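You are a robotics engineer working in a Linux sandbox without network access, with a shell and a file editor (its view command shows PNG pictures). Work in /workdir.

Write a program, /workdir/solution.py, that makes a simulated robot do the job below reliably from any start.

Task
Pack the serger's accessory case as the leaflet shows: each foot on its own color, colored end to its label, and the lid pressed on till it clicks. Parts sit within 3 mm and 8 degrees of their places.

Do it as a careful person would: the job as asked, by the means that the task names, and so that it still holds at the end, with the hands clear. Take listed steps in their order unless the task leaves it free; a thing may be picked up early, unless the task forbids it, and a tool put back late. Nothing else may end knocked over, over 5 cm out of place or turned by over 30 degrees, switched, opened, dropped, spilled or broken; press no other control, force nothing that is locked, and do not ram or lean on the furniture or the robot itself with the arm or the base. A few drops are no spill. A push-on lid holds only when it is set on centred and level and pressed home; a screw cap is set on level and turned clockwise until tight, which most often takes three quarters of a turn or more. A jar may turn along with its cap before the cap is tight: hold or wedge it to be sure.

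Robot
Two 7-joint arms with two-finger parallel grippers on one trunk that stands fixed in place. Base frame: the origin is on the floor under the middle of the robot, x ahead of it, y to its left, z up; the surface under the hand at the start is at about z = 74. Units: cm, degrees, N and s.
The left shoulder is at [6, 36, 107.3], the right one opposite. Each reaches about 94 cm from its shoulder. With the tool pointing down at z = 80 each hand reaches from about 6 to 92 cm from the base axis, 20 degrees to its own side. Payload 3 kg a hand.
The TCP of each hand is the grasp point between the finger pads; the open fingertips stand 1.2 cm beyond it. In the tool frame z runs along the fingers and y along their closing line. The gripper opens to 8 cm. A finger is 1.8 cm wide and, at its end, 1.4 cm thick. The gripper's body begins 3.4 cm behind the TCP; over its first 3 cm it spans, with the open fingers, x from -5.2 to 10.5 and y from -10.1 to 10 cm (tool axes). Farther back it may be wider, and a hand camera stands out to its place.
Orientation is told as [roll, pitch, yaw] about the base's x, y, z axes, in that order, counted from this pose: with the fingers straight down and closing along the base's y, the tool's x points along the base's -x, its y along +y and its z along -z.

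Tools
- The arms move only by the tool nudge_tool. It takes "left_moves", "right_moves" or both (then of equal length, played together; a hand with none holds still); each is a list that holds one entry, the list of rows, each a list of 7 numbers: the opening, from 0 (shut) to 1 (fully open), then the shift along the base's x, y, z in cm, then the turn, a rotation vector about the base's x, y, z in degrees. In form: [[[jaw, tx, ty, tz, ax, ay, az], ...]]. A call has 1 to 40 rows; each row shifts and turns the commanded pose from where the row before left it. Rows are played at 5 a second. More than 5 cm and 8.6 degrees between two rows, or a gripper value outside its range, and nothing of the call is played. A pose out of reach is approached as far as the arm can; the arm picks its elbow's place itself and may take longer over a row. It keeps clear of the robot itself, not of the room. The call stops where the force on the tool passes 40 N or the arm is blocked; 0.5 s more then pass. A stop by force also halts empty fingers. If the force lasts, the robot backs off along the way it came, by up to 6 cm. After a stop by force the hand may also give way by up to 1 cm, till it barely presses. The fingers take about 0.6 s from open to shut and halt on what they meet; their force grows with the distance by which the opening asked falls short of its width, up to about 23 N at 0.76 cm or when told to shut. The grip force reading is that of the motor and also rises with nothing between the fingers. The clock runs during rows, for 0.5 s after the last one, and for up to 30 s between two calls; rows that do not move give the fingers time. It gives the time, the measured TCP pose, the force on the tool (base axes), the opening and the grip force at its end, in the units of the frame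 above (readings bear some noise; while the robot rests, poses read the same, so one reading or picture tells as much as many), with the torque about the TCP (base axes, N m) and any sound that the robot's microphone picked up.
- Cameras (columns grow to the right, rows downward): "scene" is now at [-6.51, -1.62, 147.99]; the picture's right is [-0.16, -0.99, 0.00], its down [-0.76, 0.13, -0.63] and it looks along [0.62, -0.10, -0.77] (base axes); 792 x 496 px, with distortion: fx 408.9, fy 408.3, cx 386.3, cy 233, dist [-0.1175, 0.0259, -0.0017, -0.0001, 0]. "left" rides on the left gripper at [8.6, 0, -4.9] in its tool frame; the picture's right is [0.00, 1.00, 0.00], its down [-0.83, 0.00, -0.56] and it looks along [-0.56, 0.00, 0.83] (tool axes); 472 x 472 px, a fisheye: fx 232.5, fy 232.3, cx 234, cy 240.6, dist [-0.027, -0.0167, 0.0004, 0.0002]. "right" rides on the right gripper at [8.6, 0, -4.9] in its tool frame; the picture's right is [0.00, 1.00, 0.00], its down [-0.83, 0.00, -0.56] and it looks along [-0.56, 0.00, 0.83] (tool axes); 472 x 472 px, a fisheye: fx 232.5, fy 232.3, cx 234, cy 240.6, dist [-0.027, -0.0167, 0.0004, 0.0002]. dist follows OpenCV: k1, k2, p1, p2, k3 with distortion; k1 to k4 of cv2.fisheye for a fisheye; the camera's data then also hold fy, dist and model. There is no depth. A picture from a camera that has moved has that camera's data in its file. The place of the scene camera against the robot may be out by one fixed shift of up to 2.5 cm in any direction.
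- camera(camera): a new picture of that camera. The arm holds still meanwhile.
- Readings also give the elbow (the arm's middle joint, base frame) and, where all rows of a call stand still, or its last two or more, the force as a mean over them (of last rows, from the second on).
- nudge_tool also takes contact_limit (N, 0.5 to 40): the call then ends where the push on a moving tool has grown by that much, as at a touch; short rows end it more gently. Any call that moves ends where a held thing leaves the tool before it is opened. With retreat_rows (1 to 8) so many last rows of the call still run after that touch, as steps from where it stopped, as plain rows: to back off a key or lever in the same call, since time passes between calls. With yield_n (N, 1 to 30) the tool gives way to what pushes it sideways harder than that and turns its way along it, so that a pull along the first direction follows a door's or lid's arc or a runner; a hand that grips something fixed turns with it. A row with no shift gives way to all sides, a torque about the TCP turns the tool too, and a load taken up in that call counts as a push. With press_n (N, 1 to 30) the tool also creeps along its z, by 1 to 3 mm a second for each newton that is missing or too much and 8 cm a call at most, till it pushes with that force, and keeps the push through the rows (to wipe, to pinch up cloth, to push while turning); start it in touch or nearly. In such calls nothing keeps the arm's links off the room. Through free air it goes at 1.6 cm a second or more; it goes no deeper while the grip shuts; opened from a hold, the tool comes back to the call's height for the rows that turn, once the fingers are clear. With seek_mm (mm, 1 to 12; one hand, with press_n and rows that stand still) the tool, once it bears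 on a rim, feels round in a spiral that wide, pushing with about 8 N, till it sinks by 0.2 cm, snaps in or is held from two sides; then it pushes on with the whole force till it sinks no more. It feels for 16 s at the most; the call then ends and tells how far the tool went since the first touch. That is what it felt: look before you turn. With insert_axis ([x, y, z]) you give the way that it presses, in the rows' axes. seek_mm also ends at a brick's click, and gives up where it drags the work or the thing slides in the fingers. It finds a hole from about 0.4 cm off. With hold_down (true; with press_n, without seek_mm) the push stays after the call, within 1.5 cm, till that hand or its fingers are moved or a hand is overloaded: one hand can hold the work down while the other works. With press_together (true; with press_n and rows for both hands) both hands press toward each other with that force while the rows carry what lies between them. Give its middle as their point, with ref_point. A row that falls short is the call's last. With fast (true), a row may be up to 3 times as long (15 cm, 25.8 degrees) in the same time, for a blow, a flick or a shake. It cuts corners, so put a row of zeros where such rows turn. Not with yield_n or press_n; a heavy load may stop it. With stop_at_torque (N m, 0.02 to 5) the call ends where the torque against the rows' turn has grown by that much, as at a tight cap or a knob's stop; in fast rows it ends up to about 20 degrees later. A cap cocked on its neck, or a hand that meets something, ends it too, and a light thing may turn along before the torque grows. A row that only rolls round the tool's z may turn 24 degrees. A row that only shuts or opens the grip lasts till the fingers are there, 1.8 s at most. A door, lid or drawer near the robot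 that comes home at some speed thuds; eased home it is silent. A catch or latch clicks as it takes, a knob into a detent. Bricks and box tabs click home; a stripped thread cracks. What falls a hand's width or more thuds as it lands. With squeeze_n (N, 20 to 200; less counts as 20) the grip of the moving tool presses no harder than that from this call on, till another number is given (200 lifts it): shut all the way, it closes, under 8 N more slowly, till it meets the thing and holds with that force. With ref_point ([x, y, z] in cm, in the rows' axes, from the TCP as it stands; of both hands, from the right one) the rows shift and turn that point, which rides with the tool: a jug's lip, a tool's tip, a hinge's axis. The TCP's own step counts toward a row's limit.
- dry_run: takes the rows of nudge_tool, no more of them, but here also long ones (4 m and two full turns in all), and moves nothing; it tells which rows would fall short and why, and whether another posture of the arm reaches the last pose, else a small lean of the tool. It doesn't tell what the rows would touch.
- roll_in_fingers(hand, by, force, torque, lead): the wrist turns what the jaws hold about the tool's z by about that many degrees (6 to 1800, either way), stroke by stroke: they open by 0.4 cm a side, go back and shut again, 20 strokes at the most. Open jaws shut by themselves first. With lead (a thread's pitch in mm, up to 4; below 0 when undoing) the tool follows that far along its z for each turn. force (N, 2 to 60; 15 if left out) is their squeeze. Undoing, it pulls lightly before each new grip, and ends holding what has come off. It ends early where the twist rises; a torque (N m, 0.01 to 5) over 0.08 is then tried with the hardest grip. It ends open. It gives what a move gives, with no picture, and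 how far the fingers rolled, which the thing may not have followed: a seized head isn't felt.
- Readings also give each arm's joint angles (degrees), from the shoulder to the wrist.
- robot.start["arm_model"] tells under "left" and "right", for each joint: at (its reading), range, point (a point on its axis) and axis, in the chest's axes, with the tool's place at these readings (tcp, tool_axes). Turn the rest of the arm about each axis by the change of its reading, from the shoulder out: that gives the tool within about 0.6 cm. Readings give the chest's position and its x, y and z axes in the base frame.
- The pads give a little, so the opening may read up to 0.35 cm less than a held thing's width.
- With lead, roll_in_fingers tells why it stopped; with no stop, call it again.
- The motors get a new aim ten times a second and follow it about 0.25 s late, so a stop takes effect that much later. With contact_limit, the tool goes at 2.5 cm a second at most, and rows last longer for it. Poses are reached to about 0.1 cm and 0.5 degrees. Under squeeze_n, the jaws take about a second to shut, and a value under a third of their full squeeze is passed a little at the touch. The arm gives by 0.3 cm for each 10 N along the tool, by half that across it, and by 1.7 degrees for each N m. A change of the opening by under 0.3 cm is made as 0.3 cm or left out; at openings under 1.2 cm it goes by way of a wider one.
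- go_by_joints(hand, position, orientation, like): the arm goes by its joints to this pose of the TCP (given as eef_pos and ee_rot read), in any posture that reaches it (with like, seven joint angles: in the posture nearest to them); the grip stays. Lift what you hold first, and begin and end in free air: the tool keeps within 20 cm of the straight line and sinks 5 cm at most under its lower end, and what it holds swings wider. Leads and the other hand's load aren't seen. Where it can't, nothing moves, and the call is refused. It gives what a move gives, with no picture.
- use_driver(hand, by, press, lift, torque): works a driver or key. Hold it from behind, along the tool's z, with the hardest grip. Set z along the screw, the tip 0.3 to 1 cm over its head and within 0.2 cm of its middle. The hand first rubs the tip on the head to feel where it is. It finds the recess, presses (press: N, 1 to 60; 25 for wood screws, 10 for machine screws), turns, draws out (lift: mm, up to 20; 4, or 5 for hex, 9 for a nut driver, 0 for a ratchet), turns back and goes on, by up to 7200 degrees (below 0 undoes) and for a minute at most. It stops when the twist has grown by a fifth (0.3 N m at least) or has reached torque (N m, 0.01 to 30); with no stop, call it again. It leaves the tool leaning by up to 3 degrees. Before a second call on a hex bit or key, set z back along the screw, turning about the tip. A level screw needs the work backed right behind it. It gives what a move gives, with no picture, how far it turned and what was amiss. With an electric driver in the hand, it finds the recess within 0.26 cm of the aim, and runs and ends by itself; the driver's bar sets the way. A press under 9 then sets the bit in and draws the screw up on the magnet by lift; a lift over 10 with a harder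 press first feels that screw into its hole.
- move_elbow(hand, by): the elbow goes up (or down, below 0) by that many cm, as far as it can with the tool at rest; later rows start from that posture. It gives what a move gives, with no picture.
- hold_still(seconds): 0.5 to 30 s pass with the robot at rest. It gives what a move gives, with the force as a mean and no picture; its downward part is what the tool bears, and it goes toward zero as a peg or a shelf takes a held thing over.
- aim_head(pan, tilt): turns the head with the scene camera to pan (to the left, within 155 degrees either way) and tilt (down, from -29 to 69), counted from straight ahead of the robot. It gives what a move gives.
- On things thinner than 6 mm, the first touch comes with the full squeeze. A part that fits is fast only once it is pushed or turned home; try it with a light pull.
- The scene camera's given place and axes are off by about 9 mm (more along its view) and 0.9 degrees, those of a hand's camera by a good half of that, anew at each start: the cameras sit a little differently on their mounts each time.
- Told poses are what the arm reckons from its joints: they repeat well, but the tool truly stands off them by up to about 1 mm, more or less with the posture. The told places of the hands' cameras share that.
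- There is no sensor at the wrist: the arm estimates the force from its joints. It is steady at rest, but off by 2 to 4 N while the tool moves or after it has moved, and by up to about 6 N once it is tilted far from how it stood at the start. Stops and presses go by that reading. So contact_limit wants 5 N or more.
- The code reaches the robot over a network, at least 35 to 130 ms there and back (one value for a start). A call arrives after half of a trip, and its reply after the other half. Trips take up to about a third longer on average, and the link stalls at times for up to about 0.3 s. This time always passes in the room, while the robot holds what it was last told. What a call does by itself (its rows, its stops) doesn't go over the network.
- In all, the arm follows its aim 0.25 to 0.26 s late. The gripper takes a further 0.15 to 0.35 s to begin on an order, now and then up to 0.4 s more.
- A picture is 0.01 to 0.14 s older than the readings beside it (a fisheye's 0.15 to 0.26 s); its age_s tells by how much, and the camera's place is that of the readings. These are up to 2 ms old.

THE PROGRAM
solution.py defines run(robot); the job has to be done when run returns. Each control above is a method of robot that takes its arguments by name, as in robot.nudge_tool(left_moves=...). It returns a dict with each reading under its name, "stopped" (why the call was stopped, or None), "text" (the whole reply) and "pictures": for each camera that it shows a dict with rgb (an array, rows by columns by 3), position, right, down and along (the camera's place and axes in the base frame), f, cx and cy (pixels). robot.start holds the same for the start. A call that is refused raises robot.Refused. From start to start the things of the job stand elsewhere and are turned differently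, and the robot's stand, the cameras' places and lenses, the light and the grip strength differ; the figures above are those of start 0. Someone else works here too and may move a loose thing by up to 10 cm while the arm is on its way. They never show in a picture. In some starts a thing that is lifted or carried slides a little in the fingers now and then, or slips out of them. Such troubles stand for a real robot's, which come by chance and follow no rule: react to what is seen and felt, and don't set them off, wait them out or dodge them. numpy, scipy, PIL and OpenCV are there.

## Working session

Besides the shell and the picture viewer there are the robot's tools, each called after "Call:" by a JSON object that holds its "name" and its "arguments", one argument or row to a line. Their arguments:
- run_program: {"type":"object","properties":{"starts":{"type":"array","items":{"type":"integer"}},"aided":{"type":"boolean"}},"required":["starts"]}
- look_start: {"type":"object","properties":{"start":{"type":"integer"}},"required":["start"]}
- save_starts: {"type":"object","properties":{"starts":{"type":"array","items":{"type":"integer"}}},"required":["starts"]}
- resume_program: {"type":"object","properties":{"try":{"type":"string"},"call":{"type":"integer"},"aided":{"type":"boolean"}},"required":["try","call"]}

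Start 0 reads:
time: 0.0
left_eef_pos: [50.14, 25.05, 104.36]
left_ee_rot: [0.0, 0.1, 0.0]
left_wrist_force: [0.0, 0.0, 0.0]
left_torque: [0.0, 0.01, 0.0]
left_grip_width: 8.0
left_gripper_force: 0.1
left_joint angles: [7.9, -14.0, 5.9, 138.4, 1.7, 55.7, 12.5]
left_elbow: [6.21, 35.11, 139.91]
right_eef_pos: [61.2, -32.39, 109.89]
right_ee_rot: [0.0, 0.0, 0.0]
right_wrist_force: [0.0, 0.3, -0.2]
right_torque: [-0.01, 0.01, -0.02]
right_grip_width: 8.0
right_gripper_force: 0.0
right_joint angles: [2.8, -0.2, 1.0, 114.5, 0.0, 65.7, 3.8]
right_elbow: [14.09, -35.51, 138.9]
chest position: [0.01, 0.02, 107.3]
chest axes: [[1.0, 0.0, 0.0], [0.0, 1.0, 0.0], [0.0, 0.0, 1.0]]
head pan, tilt: [-9.3, 50.7]
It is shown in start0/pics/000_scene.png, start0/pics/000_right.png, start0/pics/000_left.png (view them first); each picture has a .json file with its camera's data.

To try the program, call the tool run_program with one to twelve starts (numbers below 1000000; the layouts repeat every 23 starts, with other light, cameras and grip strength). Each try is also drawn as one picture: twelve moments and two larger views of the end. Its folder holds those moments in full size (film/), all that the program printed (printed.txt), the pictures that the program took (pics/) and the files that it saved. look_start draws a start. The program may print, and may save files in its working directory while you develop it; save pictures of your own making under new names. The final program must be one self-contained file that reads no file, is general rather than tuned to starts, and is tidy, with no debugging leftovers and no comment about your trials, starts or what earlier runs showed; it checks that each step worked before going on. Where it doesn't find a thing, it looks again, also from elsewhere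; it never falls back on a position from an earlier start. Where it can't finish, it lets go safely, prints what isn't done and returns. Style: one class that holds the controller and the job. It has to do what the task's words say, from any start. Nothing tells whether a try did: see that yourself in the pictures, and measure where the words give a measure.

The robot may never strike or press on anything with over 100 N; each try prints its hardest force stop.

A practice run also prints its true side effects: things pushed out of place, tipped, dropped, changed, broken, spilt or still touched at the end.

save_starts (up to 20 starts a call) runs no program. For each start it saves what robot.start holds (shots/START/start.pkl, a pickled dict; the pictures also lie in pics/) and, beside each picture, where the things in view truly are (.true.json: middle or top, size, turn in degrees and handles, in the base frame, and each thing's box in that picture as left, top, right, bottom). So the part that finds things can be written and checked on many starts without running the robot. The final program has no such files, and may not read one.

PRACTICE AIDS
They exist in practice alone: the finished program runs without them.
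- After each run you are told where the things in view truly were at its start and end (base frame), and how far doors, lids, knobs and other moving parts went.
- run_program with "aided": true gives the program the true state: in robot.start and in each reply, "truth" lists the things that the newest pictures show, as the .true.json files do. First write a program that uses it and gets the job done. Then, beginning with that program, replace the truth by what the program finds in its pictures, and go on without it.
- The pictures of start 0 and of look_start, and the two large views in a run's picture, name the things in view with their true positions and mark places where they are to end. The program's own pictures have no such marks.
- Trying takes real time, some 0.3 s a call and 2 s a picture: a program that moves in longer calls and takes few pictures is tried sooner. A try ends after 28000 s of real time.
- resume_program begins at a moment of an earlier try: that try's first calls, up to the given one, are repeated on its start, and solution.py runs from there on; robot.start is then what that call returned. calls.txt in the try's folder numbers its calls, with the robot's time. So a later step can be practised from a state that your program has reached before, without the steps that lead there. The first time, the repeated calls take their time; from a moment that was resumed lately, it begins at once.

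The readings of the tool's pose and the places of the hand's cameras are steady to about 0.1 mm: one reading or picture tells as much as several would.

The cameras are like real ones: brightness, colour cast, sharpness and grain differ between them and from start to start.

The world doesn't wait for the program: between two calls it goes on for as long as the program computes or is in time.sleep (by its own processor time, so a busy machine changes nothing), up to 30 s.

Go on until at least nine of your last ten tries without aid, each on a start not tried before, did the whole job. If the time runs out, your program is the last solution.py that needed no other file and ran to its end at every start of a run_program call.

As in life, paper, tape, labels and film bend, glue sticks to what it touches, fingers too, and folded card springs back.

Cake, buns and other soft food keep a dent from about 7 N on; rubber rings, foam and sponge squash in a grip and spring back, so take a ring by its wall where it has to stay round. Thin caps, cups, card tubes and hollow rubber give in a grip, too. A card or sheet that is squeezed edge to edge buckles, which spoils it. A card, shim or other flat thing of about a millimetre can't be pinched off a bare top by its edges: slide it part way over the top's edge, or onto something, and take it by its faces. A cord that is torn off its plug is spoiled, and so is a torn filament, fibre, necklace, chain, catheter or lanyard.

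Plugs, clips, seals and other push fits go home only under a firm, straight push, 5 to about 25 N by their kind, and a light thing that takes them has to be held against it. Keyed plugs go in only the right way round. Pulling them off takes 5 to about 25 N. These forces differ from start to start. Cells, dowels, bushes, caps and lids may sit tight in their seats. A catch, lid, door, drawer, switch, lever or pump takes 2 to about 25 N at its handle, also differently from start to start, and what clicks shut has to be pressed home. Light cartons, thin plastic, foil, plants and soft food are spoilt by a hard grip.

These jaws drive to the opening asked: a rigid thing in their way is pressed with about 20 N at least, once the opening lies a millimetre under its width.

```bash
cd /workdir; ls -laR . | head -50; cat start0/pics/*.json; nproc; python3 -c "import cv2, scipy, numpy; print(cv2.__version__, scipy.__version__, numpy.__version__)"; python3 --version
```

```text
.:
total 16
drwxr-xr-x  4 agent agent 4096 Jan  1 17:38 .
drwxr-xr-x 22 root  root  4096 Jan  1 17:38 ..
drwxr-xr-x  2 agent agent 4096 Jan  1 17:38 pics
drwxr-xr-x  3 agent agent 4096 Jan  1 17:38 start0

./pics:
total 8
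drwxr-xr-x 2 agent agent 4096 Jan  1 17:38 .
drwxr-xr-x 4 agent agent 4096 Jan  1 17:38 ..

./start0:
total 12
drwxr-xr-x 3 agent agent 4096 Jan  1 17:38 .
drwxr-xr-x 4 agent agent 4096 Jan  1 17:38 ..
drwxr-xr-x 2 agent agent 4096 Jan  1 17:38 pics

./start0/pics:
total 1176
drwxr-xr-x 2 agent agent   4096 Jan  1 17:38 .
drwxr-xr-x 3 agent agent   4096 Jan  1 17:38 ..
-rw-r--r-- 1 agent agent    271 Jan  1  1970 000_left.json
-rw-r--r-- 1 agent agent 353185 Jan  1  1970 000_left.png
-rw-r--r-- 1 agent agent    268 Jan  1  1970 000_right.json
-rw-r--r-- 1 agent agent 297858 Jan  1  1970 000_right.png
-rw-r--r-- 1 agent agent    277 Jan  1  1970 000_scene.json
-rw-r--r-- 1 agent agent 526466 Jan  1  1970 000_scene.png
{"position": [41.63, 25.08, 109.33], "right": [-0.0002, 1.0, -0.0004], "down": [0.8277, 0.0003, 0.5611], "along": [0.5611, -0.0003, -0.8277], "f": 232.5, "cx": 234.0, "cy": 240.6, "fy": 232.3, "dist": [-0.027, -0.0167, 0.0004, 0.0002], "model": "fisheye", "age_s": 0.182}{"position": [52.71, -32.46, 114.78], "right": [-0.0, 1.0, -0.0015], "down": [0.8276, 0.0008, 0.5613], "along": [0.5613, -0.0011, -0.8276], "f": 232.5, "cx": 234.0, "cy": 240.6, "fy": 232.3, "dist": [-0.027, -0.0167, 0.0004, 0.0002], "model": "fisheye", "age_s": 0.19}{"position": [-6.51, -1.62, 147.99], "right": [-0.1619, -0.9868, 0.0], "down": [-0.7641, 0.1253, -0.6328], "along": [0.6245, -0.1024, -0.7743], "f": 408.9, "cx": 386.3, "cy": 233.0, "fy": 408.3, "dist": [-0.1175, 0.0259, -0.0017, -0.0001, 0], "model": "radial", "age_s": 0.039}2
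4.12.0 1.16.1 2.3.5
Python 3.13.15
```

View /workdir/start0/pics/000_scene.png

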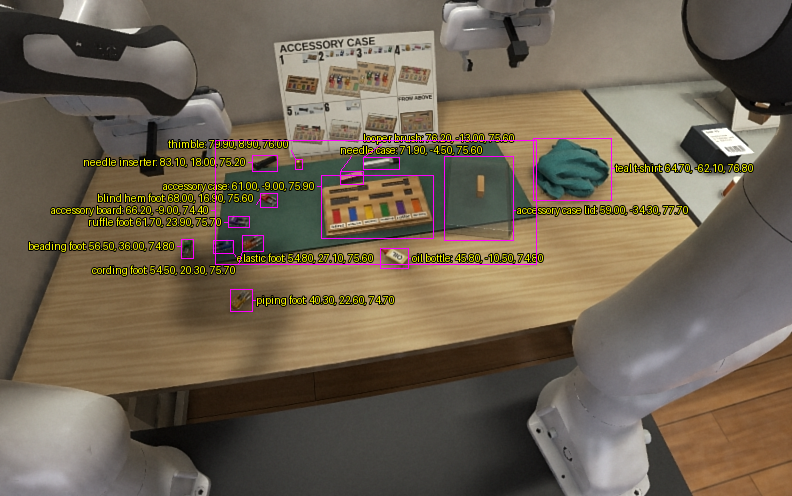

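View /workdir/start0/pics/000_right.png

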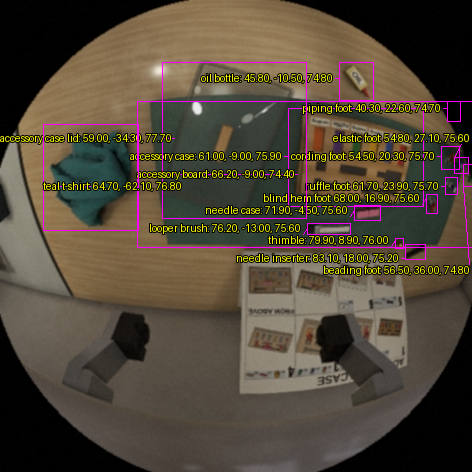

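View /workdir/start0/pics/000_left.png

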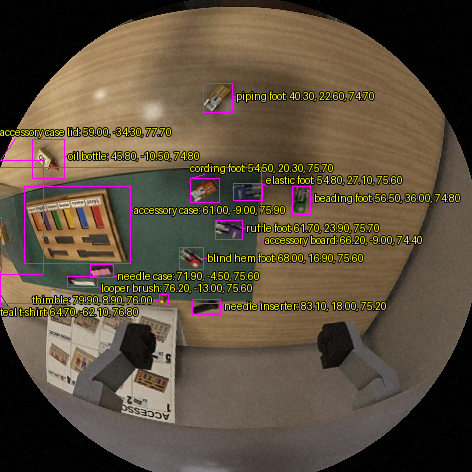

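Call:
{"name": "save_starts", "arguments": {
  "starts": [0,1,2,3,4,5,6,7,8,9,10,11]
}}

```text
shots/0: start.pkl, pics/000_scene.true.json, pics/000_right.true.json, pics/000_left.true.json
shots/1: start.pkl, pics/000_scene.true.json, pics/000_right.true.json, pics/000_left.true.json
shots/2: start.pkl, pics/000_scene.true.json, pics/000_right.true.json, pics/000_left.true.json
shots/3: start.pkl, pics/000_scene.true.json, pics/000_right.true.json, pics/000_left.true.json
shots/4: start.pkl, pics/000_scene.true.json, pics/000_right.true.json, pics/000_left.true.json
shots/5: start.pkl, pics/000_scene.true.json, pics/000_right.true.json, pics/000_left.true.json
shots/6: start.pkl, pics/000_scene.true.json, pics/000_right.true.json, pics/000_left.true.json
shots/7: start.pkl, pics/000_scene.true.json, pics/000_right.true.json, pics/000_left.true.json
shots/8: start.pkl, pics/000_scene.true.json, pics/000_right.true.json, pics/000_left.true.json
shots/9: start.pkl, pics/000_scene.true.json, pics/000_right.true.json, pics/000_left.true.json
shots/10: start.pkl, pics/000_scene.true.json, pics/000_right.true.json, pics/000_left.true.json
shots/11: start.pkl, pics/000_scene.true.json, pics/000_right.true.json, pics/000_left.true.json
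```

Call:
{"name": "look_start", "arguments": {
  "start": 1
}}

```text
time: 0.0
left_eef_pos: [52.58, 16.11, 104.86]
left_ee_rot: [0.0, 0.0, 0.0]
left_wrist_force: [0.0, 0.0, 0.0]
left_torque: [-0.01, -0.01, 0.01]
left_grip_width: 8.0
left_gripper_force: 0.2
left_joint angles: [16.3, -5.6, 6.7, 128.6, 0.8, 57.0, 22.6]
left_elbow: [10.6, 33.59, 139.51]
right_eef_pos: [56.06, -24.92, 103.86]
right_ee_rot: [0.0, 0.1, 0.0]
right_wrist_force: [-0.3, 0.2, -0.1]
right_torque: [-0.03, -0.03, 0.0]
right_grip_width: 8.0
right_gripper_force: 0.1
right_joint angles: [6.5, -3.9, 5.8, 128.1, 0.5, 55.8, 12.1]
right_elbow: [11.91, -34.49, 139.4]
chest position: [0.01, -0.01, 107.29]
chest axes: [[1.0, 0.0004, 0.0], [-0.0004, 1.0, 0.0], [0.0, 0.0, 1.0]]
head pan, tilt: [-1.0, 49.1]
pictures: runs/002_start1/pics/000_scene.png, runs/002_start1/pics/000_right.png, runs/002_start1/pics/000_left.png
```

```bash
cd /workdir; cat shots/0/pics/000_scene.true.json; echo; python3 -c "
import pickle
d=pickle.load(open('shots/0/start.pkl','rb'))
for k,v in d.items():
    if k=='pictures':
        for c,p in v.items(): print(c,{a:(b.shape if a=='rgb' else b) for a,b in p.items()})
    else: print(repr(k),':',v)
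"; ls shots/0/pics runs/*
```

```text
{"time_s": 0.0, "things": [{"name": "accessory case", "centre": [61.0, -9.0, 75.9], "size": [24.8, 15.6, 2.0], "yaw": -90.0, "tilt": 0, "foot_top_z": [74.9, 76.9], "box": [321, 175, 433, 238]}, {"name": "blind hem foot", "centre": [68.0, 16.9, 75.6], "size": [1.8, 4.4, 1.4], "yaw": 135.0, "tilt": 0, "foot_top_z": [74.9, 76.3], "box": [260, 193, 277, 207]}, {"name": "elastic foot", "centre": [54.8, 27.1, 75.6], "size": [1.8, 4.4, 1.4], "yaw": 8.0, "tilt": 0, "foot_top_z": [74.9, 76.3], "box": [213, 240, 233, 253]}, {"name": "piping foot", "centre": [40.3, 22.6, 74.7], "size": [1.8, 4.4, 1.5], "yaw": -130.0, "tilt": 0, "foot_top_z": [74.0, 75.5], "box": [230, 289, 252, 311]}, {"name": "beading foot", "centre": [56.5, 36.0, 74.8], "size": [1.8, 4.4, 1.5], "yaw": 85.0, "tilt": 0, "foot_top_z": [74.0, 75.5], "box": [181, 239, 193, 258]}, {"name": "ruffle foot", "centre": [61.7, 23.9, 75.7], "size": [1.8, 4.4, 1.6], "yaw": 161.0, "tilt": 0, "foot_top_z": [74.9, 76.5], "box": [228, 216, 249, 227]}, {"name": "cording foot", "centre": [54.5, 20.3, 75.7], "size": [1.8, 4.4, 1.6], "yaw": -150.0, "tilt": 0, "foot_top_z": [74.9, 76.5], "box": [242, 235, 263, 251]}, {"name": "oil bottle", "centre": [45.8, -10.5, 74.8], "size": [6.7, 2.4, 1.7], "yaw": 45.0, "tilt": 0, "foot_top_z": [74.0, 75.7], "box": [380, 248, 408, 268]}, {"name": "needle case", "centre": [71.9, -4.5, 75.6], "size": [5.8, 1.6, 1.5], "yaw": -79.0, "tilt": 0, "foot_top_z": [74.9, 76.4], "box": [340, 171, 363, 184]}, {"name": "thimble", "centre": [79.9, 8.9, 76.0], "size": [1.9, 1.9, 2.2], "yaw": 12.0, "tilt": 0, "foot_top_z": [74.9, 77.1], "box": [295, 159, 302, 169]}, {"name": "looper brush", "centre": [76.2, -13.0, 75.6], "size": [9.6, 1.8, 1.4], "yaw": -86.0, "tilt": 0, "foot_top_z":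 [74.9, 76.3], "box": [363, 157, 399, 169]}, {"name": "needle inserter", "centre": [83.1, 18.0, 75.2], "size": [6.8, 2.4, 1.4], "yaw": 126.0, "tilt": 13, "foot_top_z": [73.8, 76.5], "box": [252, 155, 277, 171]}, {"name": "accessory case lid", "centre": [59.0, -34.3, 77.7], "size": [24.3, 15.1, 5.6], "yaw": 161.0, "tilt": 0, "foot_top_z": [74.9, 80.5], "box": [444, 156, 513, 240]}, {"name": "accessory board", "centre": [66.2, -9.0, 74.4], "size": [76.0, 30.0, 0.9], "yaw": -90.0, "tilt": 0, "foot_top_z": [74.0, 74.9], "box": [215, 140, 536, 264]}, {"name": "teal t-shirt", "centre": [64.7, -62.1, 76.8], "corners": [[55.6, -54.3, 75.3], [63.1, -73.2, 75.1], [76.4, -66.9, 74.7], [65.2, -52.1, 77.8]], "top_z": 81.3, "own_corners": [[58.4, -60.3, 74.2], [61.3, -69.0, 74.2], [64.3, -71.7, 74.1], [60.3, -53.9, 74.1]], "lies_open": 0.2, "neck": [74.7, -64.2, 74.2], "box": [533, 138, 611, 200]}]}
'stopped' : None
'text' : time: 0.0
left_eef_pos: [50.14, 25.05, 104.36]
left_ee_rot: [0.0, 0.1, 0.0]
left_wrist_force: [0.0, 0.0, 0.0]
left_torque: [0.0, 0.01, 0.0]
left_grip_width: 8.0
left_gripper_force: 0.1
left_joint angles: [7.9, -14.0, 5.9, 138.4, 1.7, 55.7, 12.5]
left_elbow: [6.21, 35.11, 139.91]
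right_eef_pos: [61.2, -32.39, 109.89]
right_ee_rot: [0.0, 0.0, 0.0]
right_wrist_force: [0.0, 0.3, -0.2]
right_torque: [-0.01, 0.01, -0.02]
right_grip_width: 8.0
right_gripper_force: 0.0
right_joint angles: [2.8, -0.2, 1.0, 114.5, 0.0, 65.7, 3.8]
right_elbow: [14.09, -35.51, 138.9]
chest position: [0.01, 0.02, 107.3]
chest axes: [[1.0, 0.0, 0.0], [0.0, 1.0, 0.0], [0.0, 0.0, 1.0]]
head pan, tilt: [-9.3, 50.7]
'time' : 0.0
'left_eef_pos' : [50.14, 25.05, 104.36]
'left_ee_rot' : [0.0, 0.1, 0.0]
'left_wrist_force' : [0.0, 0.0, 0.0]
'left_torque' : [0.0, 0.01, 0.0]
'left_grip_width' : 8.0
'left_gripper_force' : 0.1
'left_joint angles' : [7.9, -14.0, 5.9, 138.4, 1.7, 55.7, 12.5]
'left_elbow' : [6.21, 35.11, 139.91]
'right_eef_pos' : [61.2, -32.39, 109.89]
'right_ee_rot' : [0.0, 0.0, 0.0]
'right_wrist_force' : [0.0, 0.3, -0.2]
'right_torque' : [-0.01, 0.01, -0.02]
'right_grip_width' : 8.0
'right_gripper_force' : 0.0
'right_joint angles' : [2.8, -0.2, 1.0, 114.5, 0.0, 65.7, 3.8]
'right_elbow' : [14.09, -35.51, 138.9]
'chest position' : [0.01, 0.02, 107.3]
'chest axes' : [[1.0, 0.0, 0.0], [0.0, 1.0, 0.0], [0.0, 0.0, 1.0]]
'head pan, tilt' : [-9.3, 50.7]
scene {'position': array([ -6.51,  -1.62, 147.99]), 'right': array([-0.1619, -0.9868,  0.    ]), 'down': array([-0.7641,  0.1253, -0.6328]), 'along': array([ 0.6245, -0.1024, -0.7743]), 'f': 408.9, 'cx': 386.3, 'cy': 233.0, 'fy': 408.3, 'dist': array([-1.175e-01,  2.590e-02, -1.700e-03, -1.000e-04,  0.000e+00]), 'model': 'radial', 'age_s': 0.039, 'rgb': (496, 792, 3)}
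right {'position': array([ 52.71, -32.46, 114.78]), 'right': array([-0.    ,  1.    , -0.0015]), 'down': array([8.276e-01, 8.000e-04, 5.613e-01]), 'along': array([ 0.5613, -0.0011, -0.8276]), 'f': 232.5, 'cx': 234.0, 'cy': 240.6, 'fy': 232.3, 'dist': array([-0.027 , -0.0167,  0.0004,  0.0002]), 'model': 'fisheye', 'age_s': 0.19, 'rgb': (472, 472, 3)}
left {'position': array([ 41.63,  25.08, 109.33]), 'right': array([-2.e-04,  1.e+00, -4.e-04]), 'down': array([8.277e-01, 3.000e-04, 5.611e-01]), 'along': array([ 5.611e-01, -3.000e-04, -8.277e-01]), 'f': 232.5, 'cx': 234.0, 'cy': 240.6, 'fy': 232.3, 'dist': array([-0.027 , -0.0167,  0.0004,  0.0002]), 'model': 'fisheye', 'age_s': 0.182, 'rgb': (472, 472, 3)}
'arm_model' : {'left': {'at': [7.85, -14.04, 5.88, 138.36, 1.72, 55.68, 12.55], 'range': [[-164.0, 164.0], [-99.0, 99.0], [-164.0, 164.0], [6.0, 174.0], [-164.0, 164.0], [-33.0, 179.0], [-209.0, 119.0]], 'point': [[6.0, 36.0, 0.0], [6.0, 36.0, 0.0], [-1.59, 37.05, 30.66], [6.18, 35.12, 32.65], [41.6, 26.96, 17.77], [41.6, 26.96, 17.77], [50.18, 25.05, 7.06]], 'axis': [[0.0, 0.0, -1.0], [0.1366, 0.9906, 0.0], [0.2403, -0.0331, -0.9701], [0.2343, 0.9719, 0.0248], [-0.8055, 0.1797, 0.5647], [0.2178, 0.976, 0.0001], [0.001, -0.0003, 1.0]], 'slides': [False, False, False, False, False, False, False], 'tcp': [50.17, 25.05, -2.94], 'tool_axes': [[-1.0, 0.0006, 0.001], [0.0006, 1.0, 0.0003], [-0.001, 0.0003, -1.0]]}, 'right': {'at': [2.76, -0.15, 0.99, 114.51, -0.02, 65.69, 3.78], 'range': [[-164.0, 164.0], [-99.0, 99.0], [-164.0, 164.0], [6.0, 174.0], [-164.0, 164.0], [-33.0, 179.0], [-209.0, 119.0]], 'point': [[6.0, -36.0, 0.0], [6.0, -36.0, 0.0], [5.92, -36.0, 31.6], [14.15, -35.46, 31.62], [52.45, -32.95, 23.3], [52.45, -32.95, 23.3], [61.22, -32.38, 12.59]], 'axis': [[0.0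, 0.0, 1.0], [-0.0482, 0.9988, 0.0], [-0.0027, -0.0001, 1.0], [-0.0654, 0.9979, 0.0], [0.909, 0.0596, -0.4125], [-0.0656, 0.9979, -0.0004], [-0.0008, -0.0005, -1.0]], 'slides': [False, False, False, False, False, False, False], 'tcp': [61.21, -32.39, 2.59], 'tool_axes': [[-1.0, 0.0004, 0.0008], [0.0004, 1.0, -0.0005], [-0.0008, -0.0005, -1.0]]}}
runs/002_start1:
pics

shots/0/pics:
000_left.json
000_left.png
000_left.true.json
000_right.json
000_right.png
000_right.true.json
000_scene.json
000_scene.png
000_scene.true.json
```

View /workdir/runs/002_start1/pics/000_scene.png

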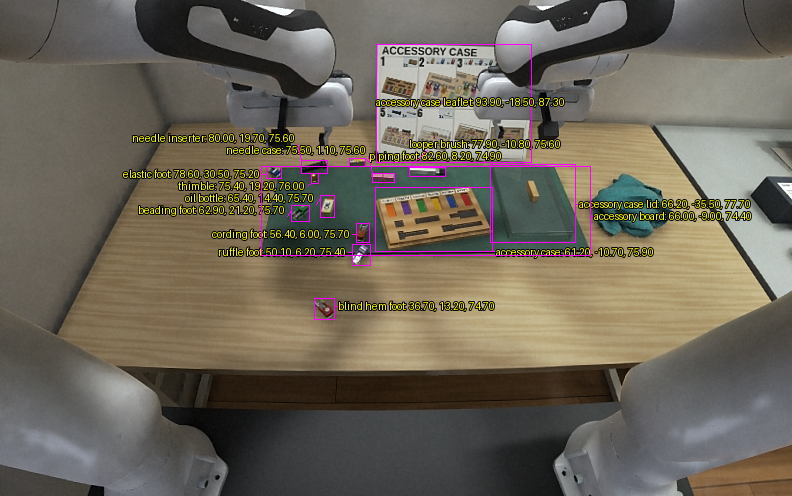

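```bash
cd /workdir; mkdir -p tmp; cat > tmp/tab.py <<'E'
import json,glob,os,sys
for s in sorted(int(x) for x in os.listdir('shots')):
    T={}
    for c in ['scene','left','right']:
        for t in json.load(open(f'shots/{s}/pics/000_{c}.true.json'))['things']:
            T[t['name']]=t
    print('== start',s)
    for n,t in sorted(T.items()):
        print('   %-24s'%n,t.get('centre'),t.get('size'),t.get('yaw'),t.get('tilt'),t.get('foot_top_z'),{k:v for k,v in t.items() if k not in('name','centre','size','yaw','tilt','foot_top_z','box','corners','own_corners','neck')})
E
python3 tmp/tab.py | head -120
python3 -c "
import pickle,cv2,numpy as np
ims=[]
for s in range(12):
    d=pickle.load(open(f'shots/{s}/start.pkl','rb'))
    ims.append(d['pictures']['scene']['rgb'][:360,:,::-1])
print([i.shape for i in ims])
cv2.imwrite('tmp/a.png',np.vstack([np.hstack(ims[i:i+2]) for i in range(0,6,2)]))
cv2.imwrite('tmp/b.png',np.vstack([np.hstack(ims[i:i+2]) for i in range(6,12,2)]))
cv2.imwrite('tmp/c.png',cv2.resize(ims[0][20:250,260:460],None,fx=5,fy=5,interpolation=cv2.INTER_CUBIC))
"
```

```text
== start 0
   accessory board          [66.2, -9.0, 74.4] [76.0, 30.0, 0.9] -90.0 0 [74.0, 74.9] {}
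   accessory case           [61.0, -9.0, 75.9] [24.8, 15.6, 2.0] -90.0 0 [74.9, 76.9] {}
   accessory case lid       [59.0, -34.3, 77.7] [24.3, 15.1, 5.6] 161.0 0 [74.9, 80.5] {}
   beading foot             [56.5, 36.0, 74.8] [1.8, 4.4, 1.5] 85.0 0 [74.0, 75.5] {}
   blind hem foot           [68.0, 16.9, 75.6] [1.8, 4.4, 1.4] 135.0 0 [74.9, 76.3] {}
   cording foot             [54.5, 20.3, 75.7] [1.8, 4.4, 1.6] -150.0 0 [74.9, 76.5] {}
   elastic foot             [54.8, 27.1, 75.6] [1.8, 4.4, 1.4] 8.0 0 [74.9, 76.3] {}
   looper brush             [76.2, -13.0, 75.6] [9.6, 1.8, 1.4] -86.0 0 [74.9, 76.3] {}
   needle case              [71.9, -4.5, 75.6] [5.8, 1.6, 1.5] -79.0 0 [74.9, 76.4] {}
   needle inserter          [83.1, 18.0, 75.2] [6.8, 2.4, 1.4] 126.0 13 [73.8, 76.5] {}
   oil bottle               [45.8, -10.5, 74.8] [6.7, 2.4, 1.7] 45.0 0 [74.0, 75.7] {}
   piping foot              [40.3, 22.6, 74.7] [1.8, 4.4, 1.5] -130.0 0 [74.0, 75.5] {}
   ruffle foot              [61.7, 23.9, 75.7] [1.8, 4.4, 1.6] 161.0 0 [74.9, 76.5] {}
   teal t-shirt             [64.7, -62.1, 76.8] None None None None {'top_z': 81.3, 'lies_open': 0.2}
   thimble                  [79.9, 8.9, 76.0] [1.9, 1.9, 2.2] 12.0 0 [74.9, 77.1] {}
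== start 1
   accessory board          [66.0, -9.0, 74.4] [76.0, 30.0, 0.9] -90.0 0 [74.0, 74.9] {}
   accessory case           [61.2, -10.7, 75.9] [24.8, 15.6, 2.0] 101.0 0 [74.9, 76.9] {}
   accessory case leaflet   [93.9, -18.5, 87.3] [42.0, 19.3, 26.5] -92.0 0 [74.0, 100.5] {}
   accessory case lid       [66.2, -35.5, 77.7] [24.3, 15.1, 5.6] 0.0 0 [74.9, 80.5] {}
   beading foot             [62.9, 21.2, 75.7] [1.8, 4.4, 1.5] 53.0 0 [74.9, 76.4] {}
   blind hem foot           [36.7, 13.2, 74.7] [1.8, 4.4, 1.4] -46.0 0 [74.0, 75.4] {}
   cording foot             [56.4, 6.0, 75.7] [1.8, 4.4, 1.6] -105.0 0 [74.9, 76.5] {}
   elastic foot             [78.6, 30.5, 75.2] [1.8, 4.4, 1.4] -43.0 15 [74.0, 76.5] {}
   looper brush             [77.9, -10.8, 75.6] [9.6, 1.8, 1.4] -95.0 0 [74.9, 76.3] {}
   needle case              [75.5, 1.1, 75.6] [5.8, 1.6, 1.5] -95.0 0 [74.9, 76.4] {}
   needle inserter          [80.0, 19.7, 75.6] [6.8, 2.4, 1.4] -67.0 0 [74.9, 76.3] {}
   oil bottle               [65.4, 14.4, 75.7] [6.7, 2.4, 1.7] -8.0 0 [74.9, 76.6] {}
   piping foot              [82.6, 8.2, 74.9] [1.8, 4.4, 1.5] -154.0 90 [74.0, 75.8] {}
   ruffle foot              [50.1, 6.2, 75.4] [1.8, 4.4, 1.6] 56.0 18 [74.0, 76.9] {}
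   thimble                  [75.4, 19.2, 76.0] [1.9, 1.9, 2.2] 93.0 0 [74.9, 77.1] {}
== start 2
   accessory board          [66.1, 5.0, 74.4] [76.0, 30.0, 0.9] -91.0 0 [74.0, 74.9] {}
   accessory case           [60.9, 5.1, 75.9] [24.8, 15.6, 2.0] -91.0 0 [74.9, 76.9] {}
   accessory case leaflet   [94.2, 3.5, 87.3] [42.0, 19.3, 26.5] -88.0 0 [74.0, 100.5] {}
   accessory case lid       [60.5, -22.0, 77.7] [24.3, 15.1, 5.6] -35.0 0 [74.9, 80.5] {}
   beading foot             [52.7, 39.8, 75.7] [1.8, 4.4, 1.5] -12.0 0 [74.9, 76.4] {}
   blind hem foot           [52.1, 33.1, 75.6] [1.8, 4.4, 1.4] 88.0 0 [74.9, 76.3] {}
   cording foot             [48.3, 49.6, 74.8] [1.8, 4.4, 1.6] -73.0 0 [74.0, 75.6] {}
   elastic foot             [66.4, 51.4, 74.7] [1.8, 4.4, 1.4] 131.0 0 [74.0, 75.4] {}
   looper brush             [80.6, -5.3, 75.6] [9.6, 1.8, 1.4] -86.0 0 [74.9, 76.3] {}
   needle case              [75.8, 11.1, 75.6] [5.8, 1.6, 1.5] -33.0 0 [74.9, 76.4] {}
   needle inserter          [82.0, 30.2, 75.5] [6.8, 2.4, 1.4] -77.0 27 [73.9, 77.0] {}
   oil bottle               [31.6, 27.1, 74.8] [6.7, 2.4, 1.7] -160.0 0 [74.0, 75.7] {}
   piping foot              [73.9, 35.2, 75.6] [1.8, 4.4, 1.5] 120.0 0 [74.9, 76.4] {}
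   ruffle foot              [61.3, 37.1, 75.7] [1.8, 4.4, 1.6] 68.0 0 [74.9, 76.5] {}
   teal t-shirt             [64.7, -47.1, 76.8] None None None None {'top_z': 81.3, 'lies_open': 0.2}
   thimble                  [61.5, 32.9, 76.0] [1.9, 1.9, 2.2] 89.0 0 [74.9, 77.1] {}
== start 3
   accessory board          [66.2, -4.0, 74.4] [76.0, 30.0, 0.9] -90.0 0 [74.0, 74.9] {}
   accessory case           [61.0, -4.0, 75.9] [24.8, 15.6, 2.0] -90.0 0 [74.9, 76.9] {}
   accessory case leaflet   [94.3, -8.6, 87.3] [42.0, 19.3, 26.5] -91.0 0 [74.0, 100.5] {}
   accessory case lid       [69.7, -36.7, 77.7] [24.3, 15.1, 5.6] 7.0 0 [74.9, 80.5] {}
   beading foot             [66.4, 21.0, 75.7] [1.8, 4.4, 1.5] -23.0 0 [74.9, 76.4] {}
   blind hem foot           [71.3, 17.7, 75.6] [1.8, 4.4, 1.4] -27.0 0 [74.9, 76.3] {}
   cording foot             [86.8, 22.6, 74.8] [1.8, 4.4, 1.6] -64.0 0 [74.0, 75.6] {}
   elastic foot             [86.2, 33.7, 74.7] [1.8, 4.4, 1.4] -22.0 0 [74.0, 75.4] {}
   looper brush             [75.6, -13.4, 75.6] [9.6, 1.8, 1.4] 83.0 0 [74.9, 76.3] {}
   needle case              [75.7, 6.0, 75.6] [5.8, 1.6, 1.5] -95.0 0 [74.9, 76.4] {}
   needle inserter          [66.4, 41.8, 74.7] [6.8, 2.4, 1.4] -124.0 0 [74.0, 75.4] {}
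   oil bottle               [45.4, 3.8, 74.8] [6.7, 2.4, 1.7] 14.0 0 [74.0, 75.7] {}
   piping foot              [44.3, 27.2, 74.7] [1.8, 4.4, 1.5] -44.0 0 [74.0, 75.5] {}
   ruffle foot              [63.6, 32.0, 75.7] [1.8, 4.4, 1.6] 96.0 0 [74.9, 76.5] {}
   thimble                  [47.0, 33.1, 75.1] [1.9, 1.9, 2.2] -78.0 0 [74.0, 76.2] {}
== start 4
   accessory board          [76.1, -9.7, 74.4] [76.0, 30.0, 0.9] -91.0 0 [74.0, 74.9] {}
   accessory case           [70.9, -9.7, 75.9] [24.8, 15.6, 2.0] -91.0 0 [74.9, 76.9] {}
   accessory case lid       [75.9, -38.7, 77.7] [24.3, 15.1, 5.6] 25.0 0 [74.9, 80.5] {}
   beading foot             [92.7, 24.2, 75.3] [1.8, 4.4, 1.5] -112.0 15 [74.0, 76.7] {}
   blind hem foot           [85.1, 23.8, 75.6] [1.8, 4.4, 1.4] -48.0 0 [74.9, 76.3] {}
   cording foot             [74.0, 16.2, 75.7] [1.8, 4.4, 1.6] -32.0 0 [74.9, 76.5] {}
   elastic foot             [83.1, 32.5, 74.7] [1.8, 4.4, 1.4] 156.0 0 [74.0, 75.4] {}
   looper brush             [83.9, -19.1, 75.6] [9.6, 1.8, 1.4] 83.0 0 [74.9, 76.3] {}
   needle case              [85.7, 0.2, 75.6] [5.8, 1.6, 1.5] -96.0 0 [74.9, 76.4] {}
   needle inserter          [89.5, 12.5, 75.6] [6.8, 2.4, 1.4] -131.0 0 [74.9, 76.3] {}
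   oil bottle               [58.8, 19.8, 75.2] [6.7, 2.4, 1.7] -96.0 90 [74.0, 76.4] {}
   piping foot              [60.3, 28.4, 75.2] [1.8, 4.4, 1.5] -159.0 22 [74.0, 76.5] {}
   ruffle foot              [82.4, 14.5, 75.7] [1.8, 4.4, 1.6] -152.0 0 [74.9, 76.5] {}
   thimble                  [61.7, 36.2, 75.1] [1.9, 1.9, 2.2] 86.0 0 [74.0, 76.2] {}
== start 5
   accessory board          [65.9, -4.0, 74.4] [76.0, 30.0, 0.9] -89.0 0 [74.0, 74.9] {}
   accessory case           [62.7, -8.1, 75.9] [24.8, 15.6, 2.0] -95.0 0 [74.9, 76.9] {}
   accessory case leaflet   [94.5, -4.1, 87.3] [42.0, 19.3, 26.5] -89.0 0 [74.0, 100.5] {}
   accessory case lid       [67.8, -32.4, 77.7] [24.3, 15.1, 5.6] 179.0 0 [74.9, 80.5] {}
   beading foot             [63.6, 30.5, 75.7] [1.8, 4.4, 1.5] 39.0 0 [74.9, 76.4] {}
   blind hem foot           [56.6, 34.5, 75.4] [1.8, 4.4, 1.4] -147.0 20 [74.0, 76.8] {}
   cording foot             [81.7, 23.5, 75.4] [1.8, 4.4, 1.6] 90.0 17 [74.0, 76.9] {}
   elastic foot             [44.6, 22.8, 74.7] [1.8, 4.4, 1.4] -82.0 0 [74.0, 75.4] {}
   looper brush             [69.8, 12.1, 75.6] [9.6, 1.8, 1.4] -179.0 0 [74.9, 76.3] {}
   needle case              [75.3, 6.1, 75.6] [5.8, 1.6, 1.5] -94.0 0 [74.9, 76.4] {}
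   needle inserter          [71.8, 35.6, 75.3] [6.8, 2.4, 1.4] 108.0 11 [74.0, 76.7] {}
   oil bottle               [52.9, 23.3, 75.7] [6.7, 2.4, 1.7] -179.0 0 [74.9, 76.6] {}
   piping foot              [57.3, 8.7, 75.6] [1.8, 4.4, 1.5] -142.0 0 [74.9, 76.4] {}
   ruffle foot              [81.3, 31.6, 75.4] [1.8, 4.4, 1.6] 36.0 22 [74.0, 76.9] {}
   teal t-shirt             [64.7, -57.1, 76.8] None None None None {'top_z': 81.3, 'lies_open': 0.2}
   thimble                  [78.9, 6.7, 76.0] [1.9, 1.9, 2.2] 81.0 0 [74.9, 77.1] {}
== start 6
   accessory board          [66.2, 1.0, 74.4] [76.0, 30.0, 0.9] -90.0 0 [74.0, 74.9] {}
   accessory case           [60.8, -2.8, 75.9] [24.8, 15.6, 2.0] -3.0 0 [74.9, 76.9] {}
   accessory case lid       [74.4, -25.6, 77.7] [24.3, 15.1, 5.6] -92.0 1 [74.7, 80.7] {}
   beading foot             [68.4, 34.1, 75.7] [1.8, 4.4, 1.5] 126.0 0 [74.9, 76.4] {}
   blind hem foot           [45.2, 9.7, 74.7] [1.8, 4.4, 1.4] -26.0 0 [74.0, 75.4] {}
   cording foot             [56.3, 17.8, 75.7] [1.8, 4.4, 1.6] -62.0 0 [74.9, 76.5] {}
   elastic foot             [65.9, 27.0, 75.6] [1.8, 4.4, 1.4] -161.0 0 [74.9, 76.3] {}
   looper brush             [78.2, -1.2, 75.6] [9.6, 1.8, 1.4] -69.0 0 [74.9, 76.3] {}
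   needle case              [69.7, 10.6, 75.6] [5.8, 1.6, 1.5] 83.0 0 [74.9, 76.4] {}
   needle inserter          [87.8, 24.3, 74.7] [6.8, 2.4, 1.4] 47.0 0 [74.0, 75.4] {}
   oil bottle               [38.4, 30.3, 74.8] [6.7, 2.4, 1.7] 101.0 0 [74.0, 75.7] {}
   piping foot              [80.4, 16.7, 75.6] [1.8, 4.4, 1.5] 162.0 0 [74.9, 76.4] {}
   ruffle foot              [45.2, 30.8, 74.8] [1.8, 4.4, 1.6] 93.0 0 [74.0, 75.6] {}
   teal t-shirt             [64.7, -52.1, 76.8] None None None None {'top_z': 81.3, 'lies_open': 0.2}
   thimble                  [66.1, 44.5, 75.1] [1.9, 1.9, 2.2] -42.0 0 [74.0, 76.2] {}
== start 7
   accessory board          [71.2, -4.0, 74.4] [76.0, 30.0, 0.9] -90.0 0 [74.0, 74.9] {}
   accessory case           [66.0, -4.0, 75.9] [24.8, 15.6, 2.0] -90.0 0 [74.9, 76.9] {}
   accessory case lid       [71.2, -28.2, 77.7] [24.3, 15.1, 5.6] 14.0 0 [74.9, 80.5] {}
   beading foot             [68.8, 34.1, 75.7] [1.8, 4.4, 1.5] -2.0 0 [74.9, 76.4] {}
   blind hem foot           [81.5, 33.0, 75.6] [1.8, 4.4, 1.4] 111.0 0 [74.9, 76.3] {}
   cording foot             [69.7, 26.1, 75.7] [1.8, 4.4, 1.6] -41.0 0 [74.9, 76.5] {}
[(360, 792, 3), (360, 792, 3), (360, 792, 3), (360, 792, 3), (360, 792, 3), (360, 792, 3), (360, 792, 3), (360, 792, 3), (360, 792, 3), (360, 792, 3), (360, 792, 3), (360, 792, 3)]
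```

View /workdir/tmp/a.png

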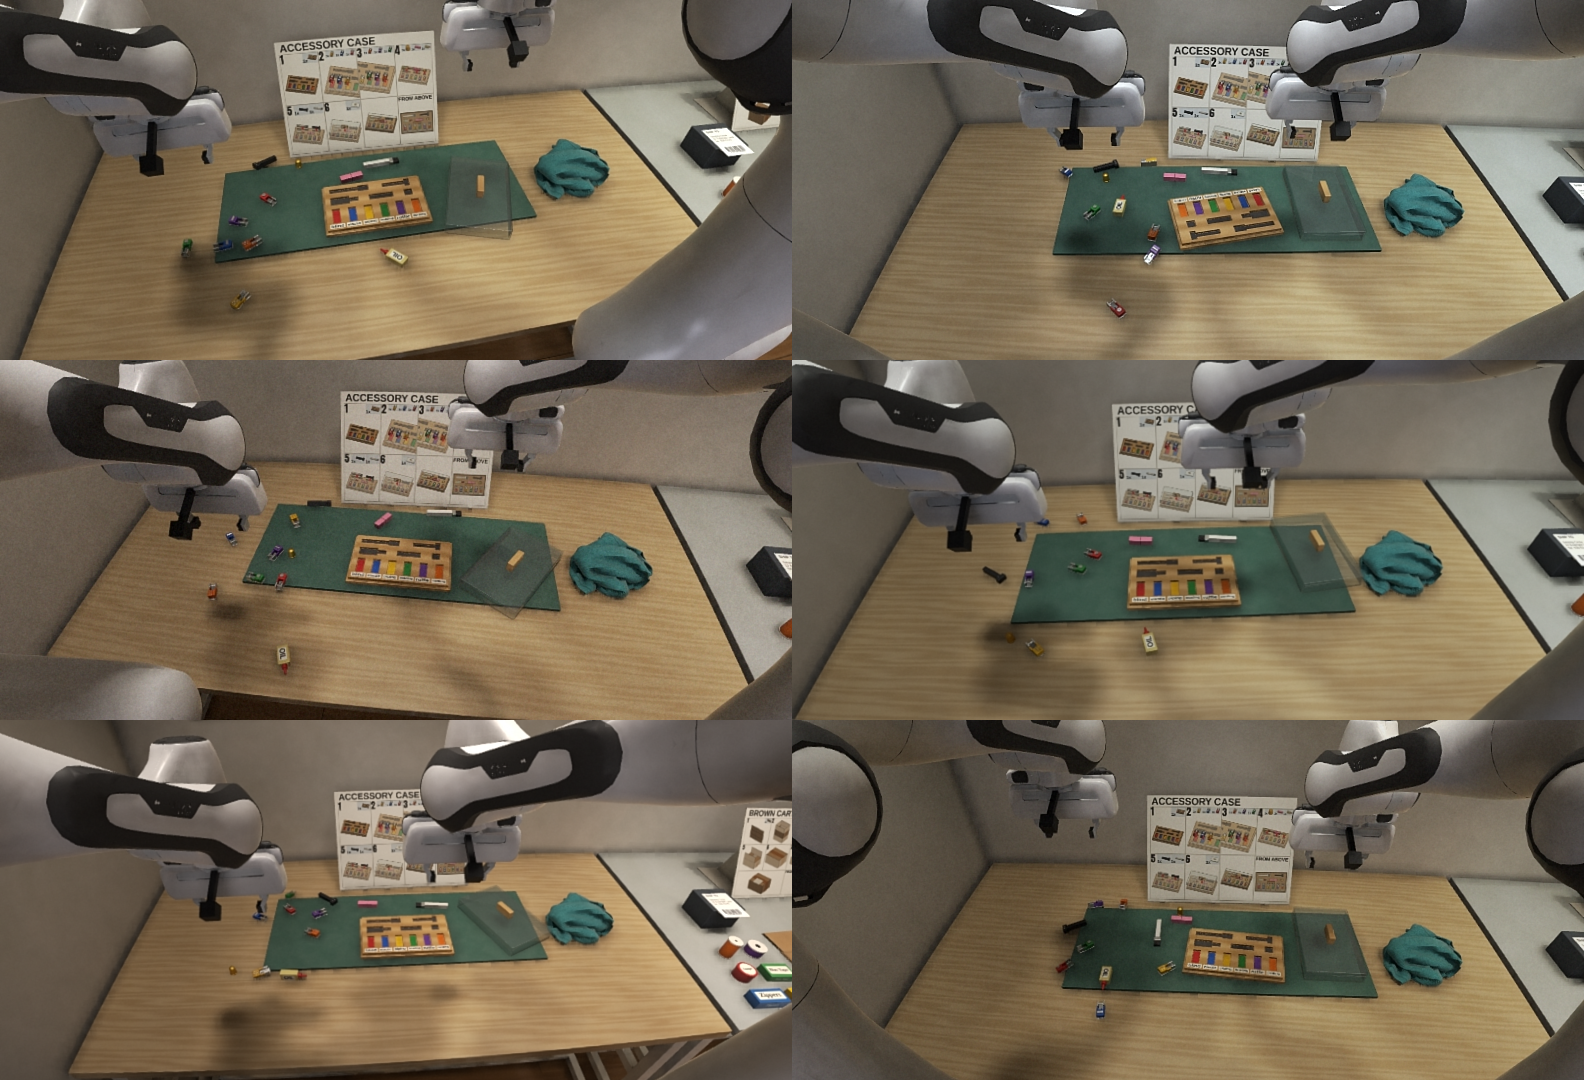

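View /workdir/tmp/b.png

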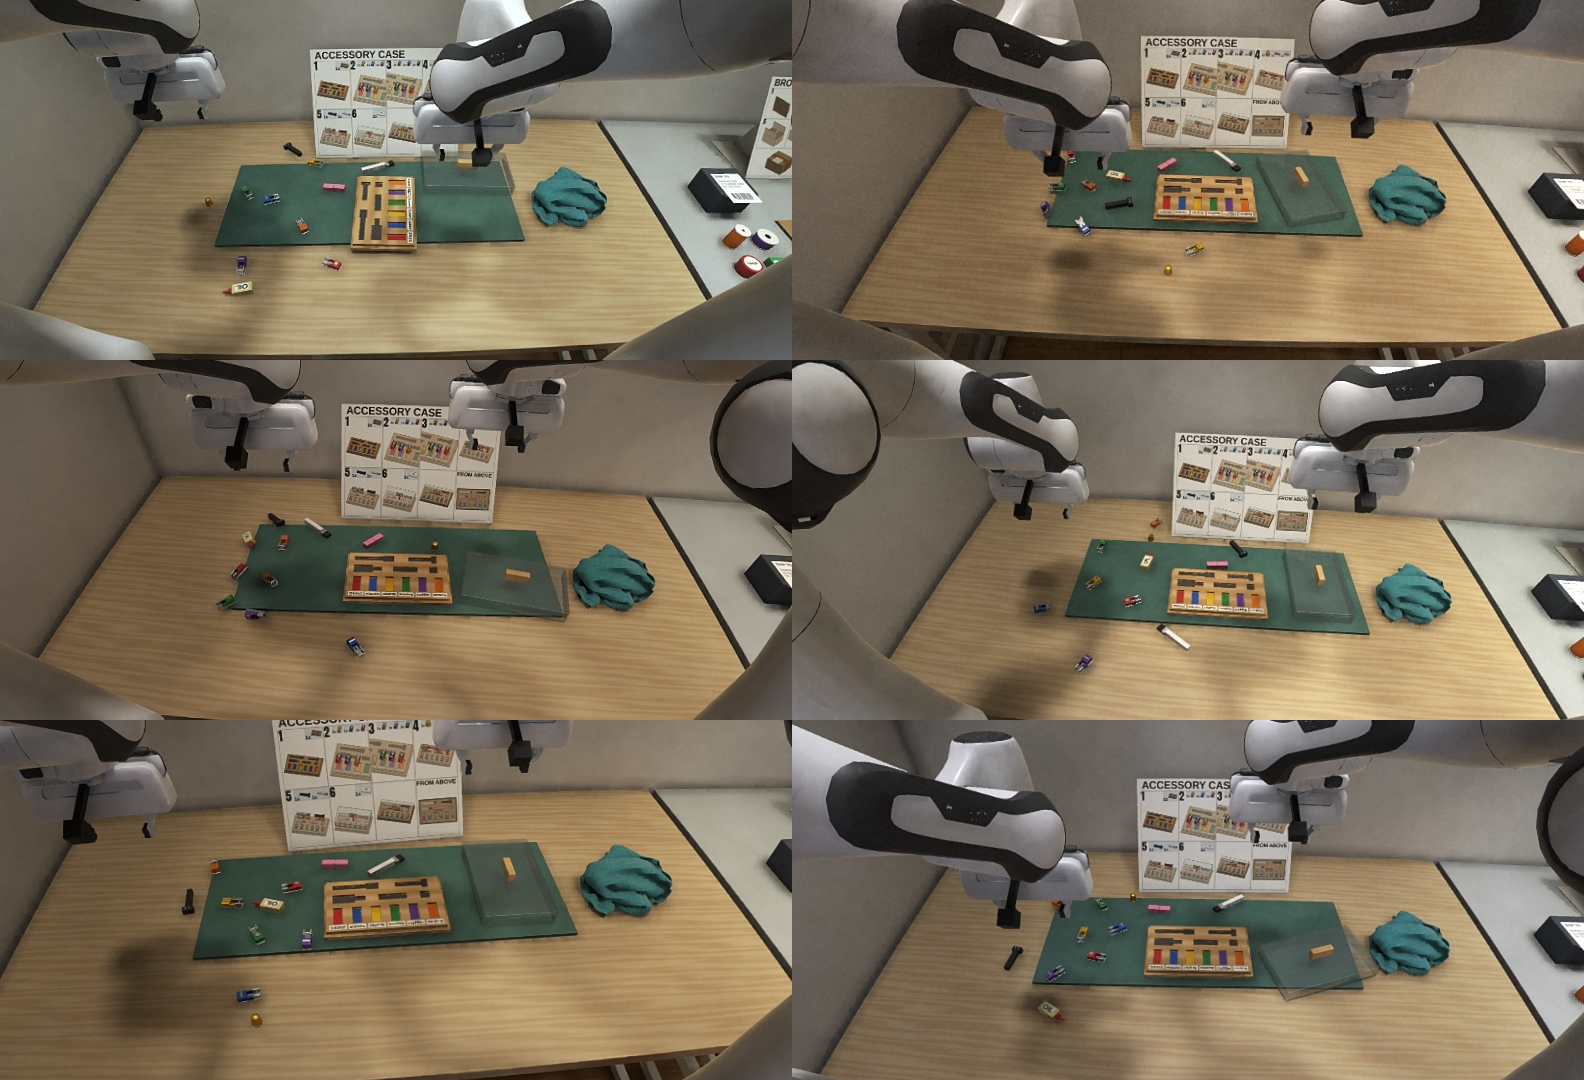

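View /workdir/tmp/c.png

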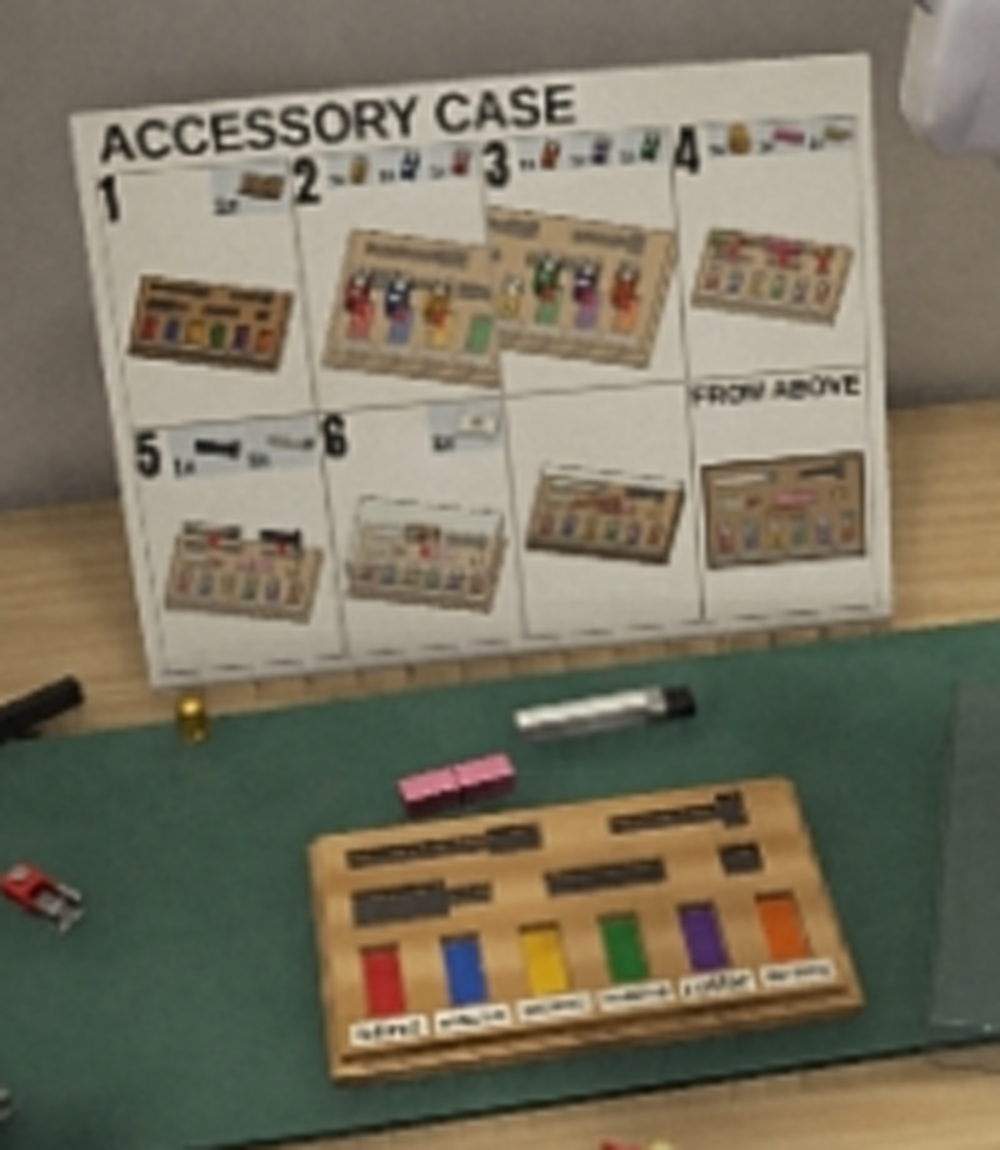

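Call:
{"name": "save_starts", "arguments": {
  "starts": [12,13,14,15,16,17,18,19,20,21,22,23,24,25]
}}

```text
shots/12: start.pkl, pics/000_scene.true.json, pics/000_right.true.json, pics/000_left.true.json
shots/13: start.pkl, pics/000_scene.true.json, pics/000_right.true.json, pics/000_left.true.json
shots/14: start.pkl, pics/000_scene.true.json, pics/000_right.true.json, pics/000_left.true.json
shots/15: start.pkl, pics/000_scene.true.json, pics/000_right.true.json, pics/000_left.true.json
shots/16: start.pkl, pics/000_scene.true.json, pics/000_right.true.json, pics/000_left.true.json
shots/17: start.pkl, pics/000_scene.true.json, pics/000_right.true.json, pics/000_left.true.json
shots/18: start.pkl, pics/000_scene.true.json, pics/000_right.true.json, pics/000_left.true.json
shots/19: start.pkl, pics/000_scene.true.json, pics/000_right.true.json, pics/000_left.true.json
shots/20: start.pkl, pics/000_scene.true.json, pics/000_right.true.json, pics/000_left.true.json
shots/21: start.pkl, pics/000_scene.true.json, pics/000_right.true.json, pics/000_left.true.json
shots/22: start.pkl, pics/000_scene.true.json, pics/000_right.true.json, pics/000_left.true.json
shots/23: start.pkl, pics/000_scene.true.json, pics/000_right.true.json, pics/000_left.true.json
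shots/24: start.pkl, pics/000_scene.true.json, pics/000_right.true.json, pics/000_left.true.json
shots/25: start.pkl, pics/000_scene.true.json, pics/000_right.true.json, pics/000_left.true.json
```

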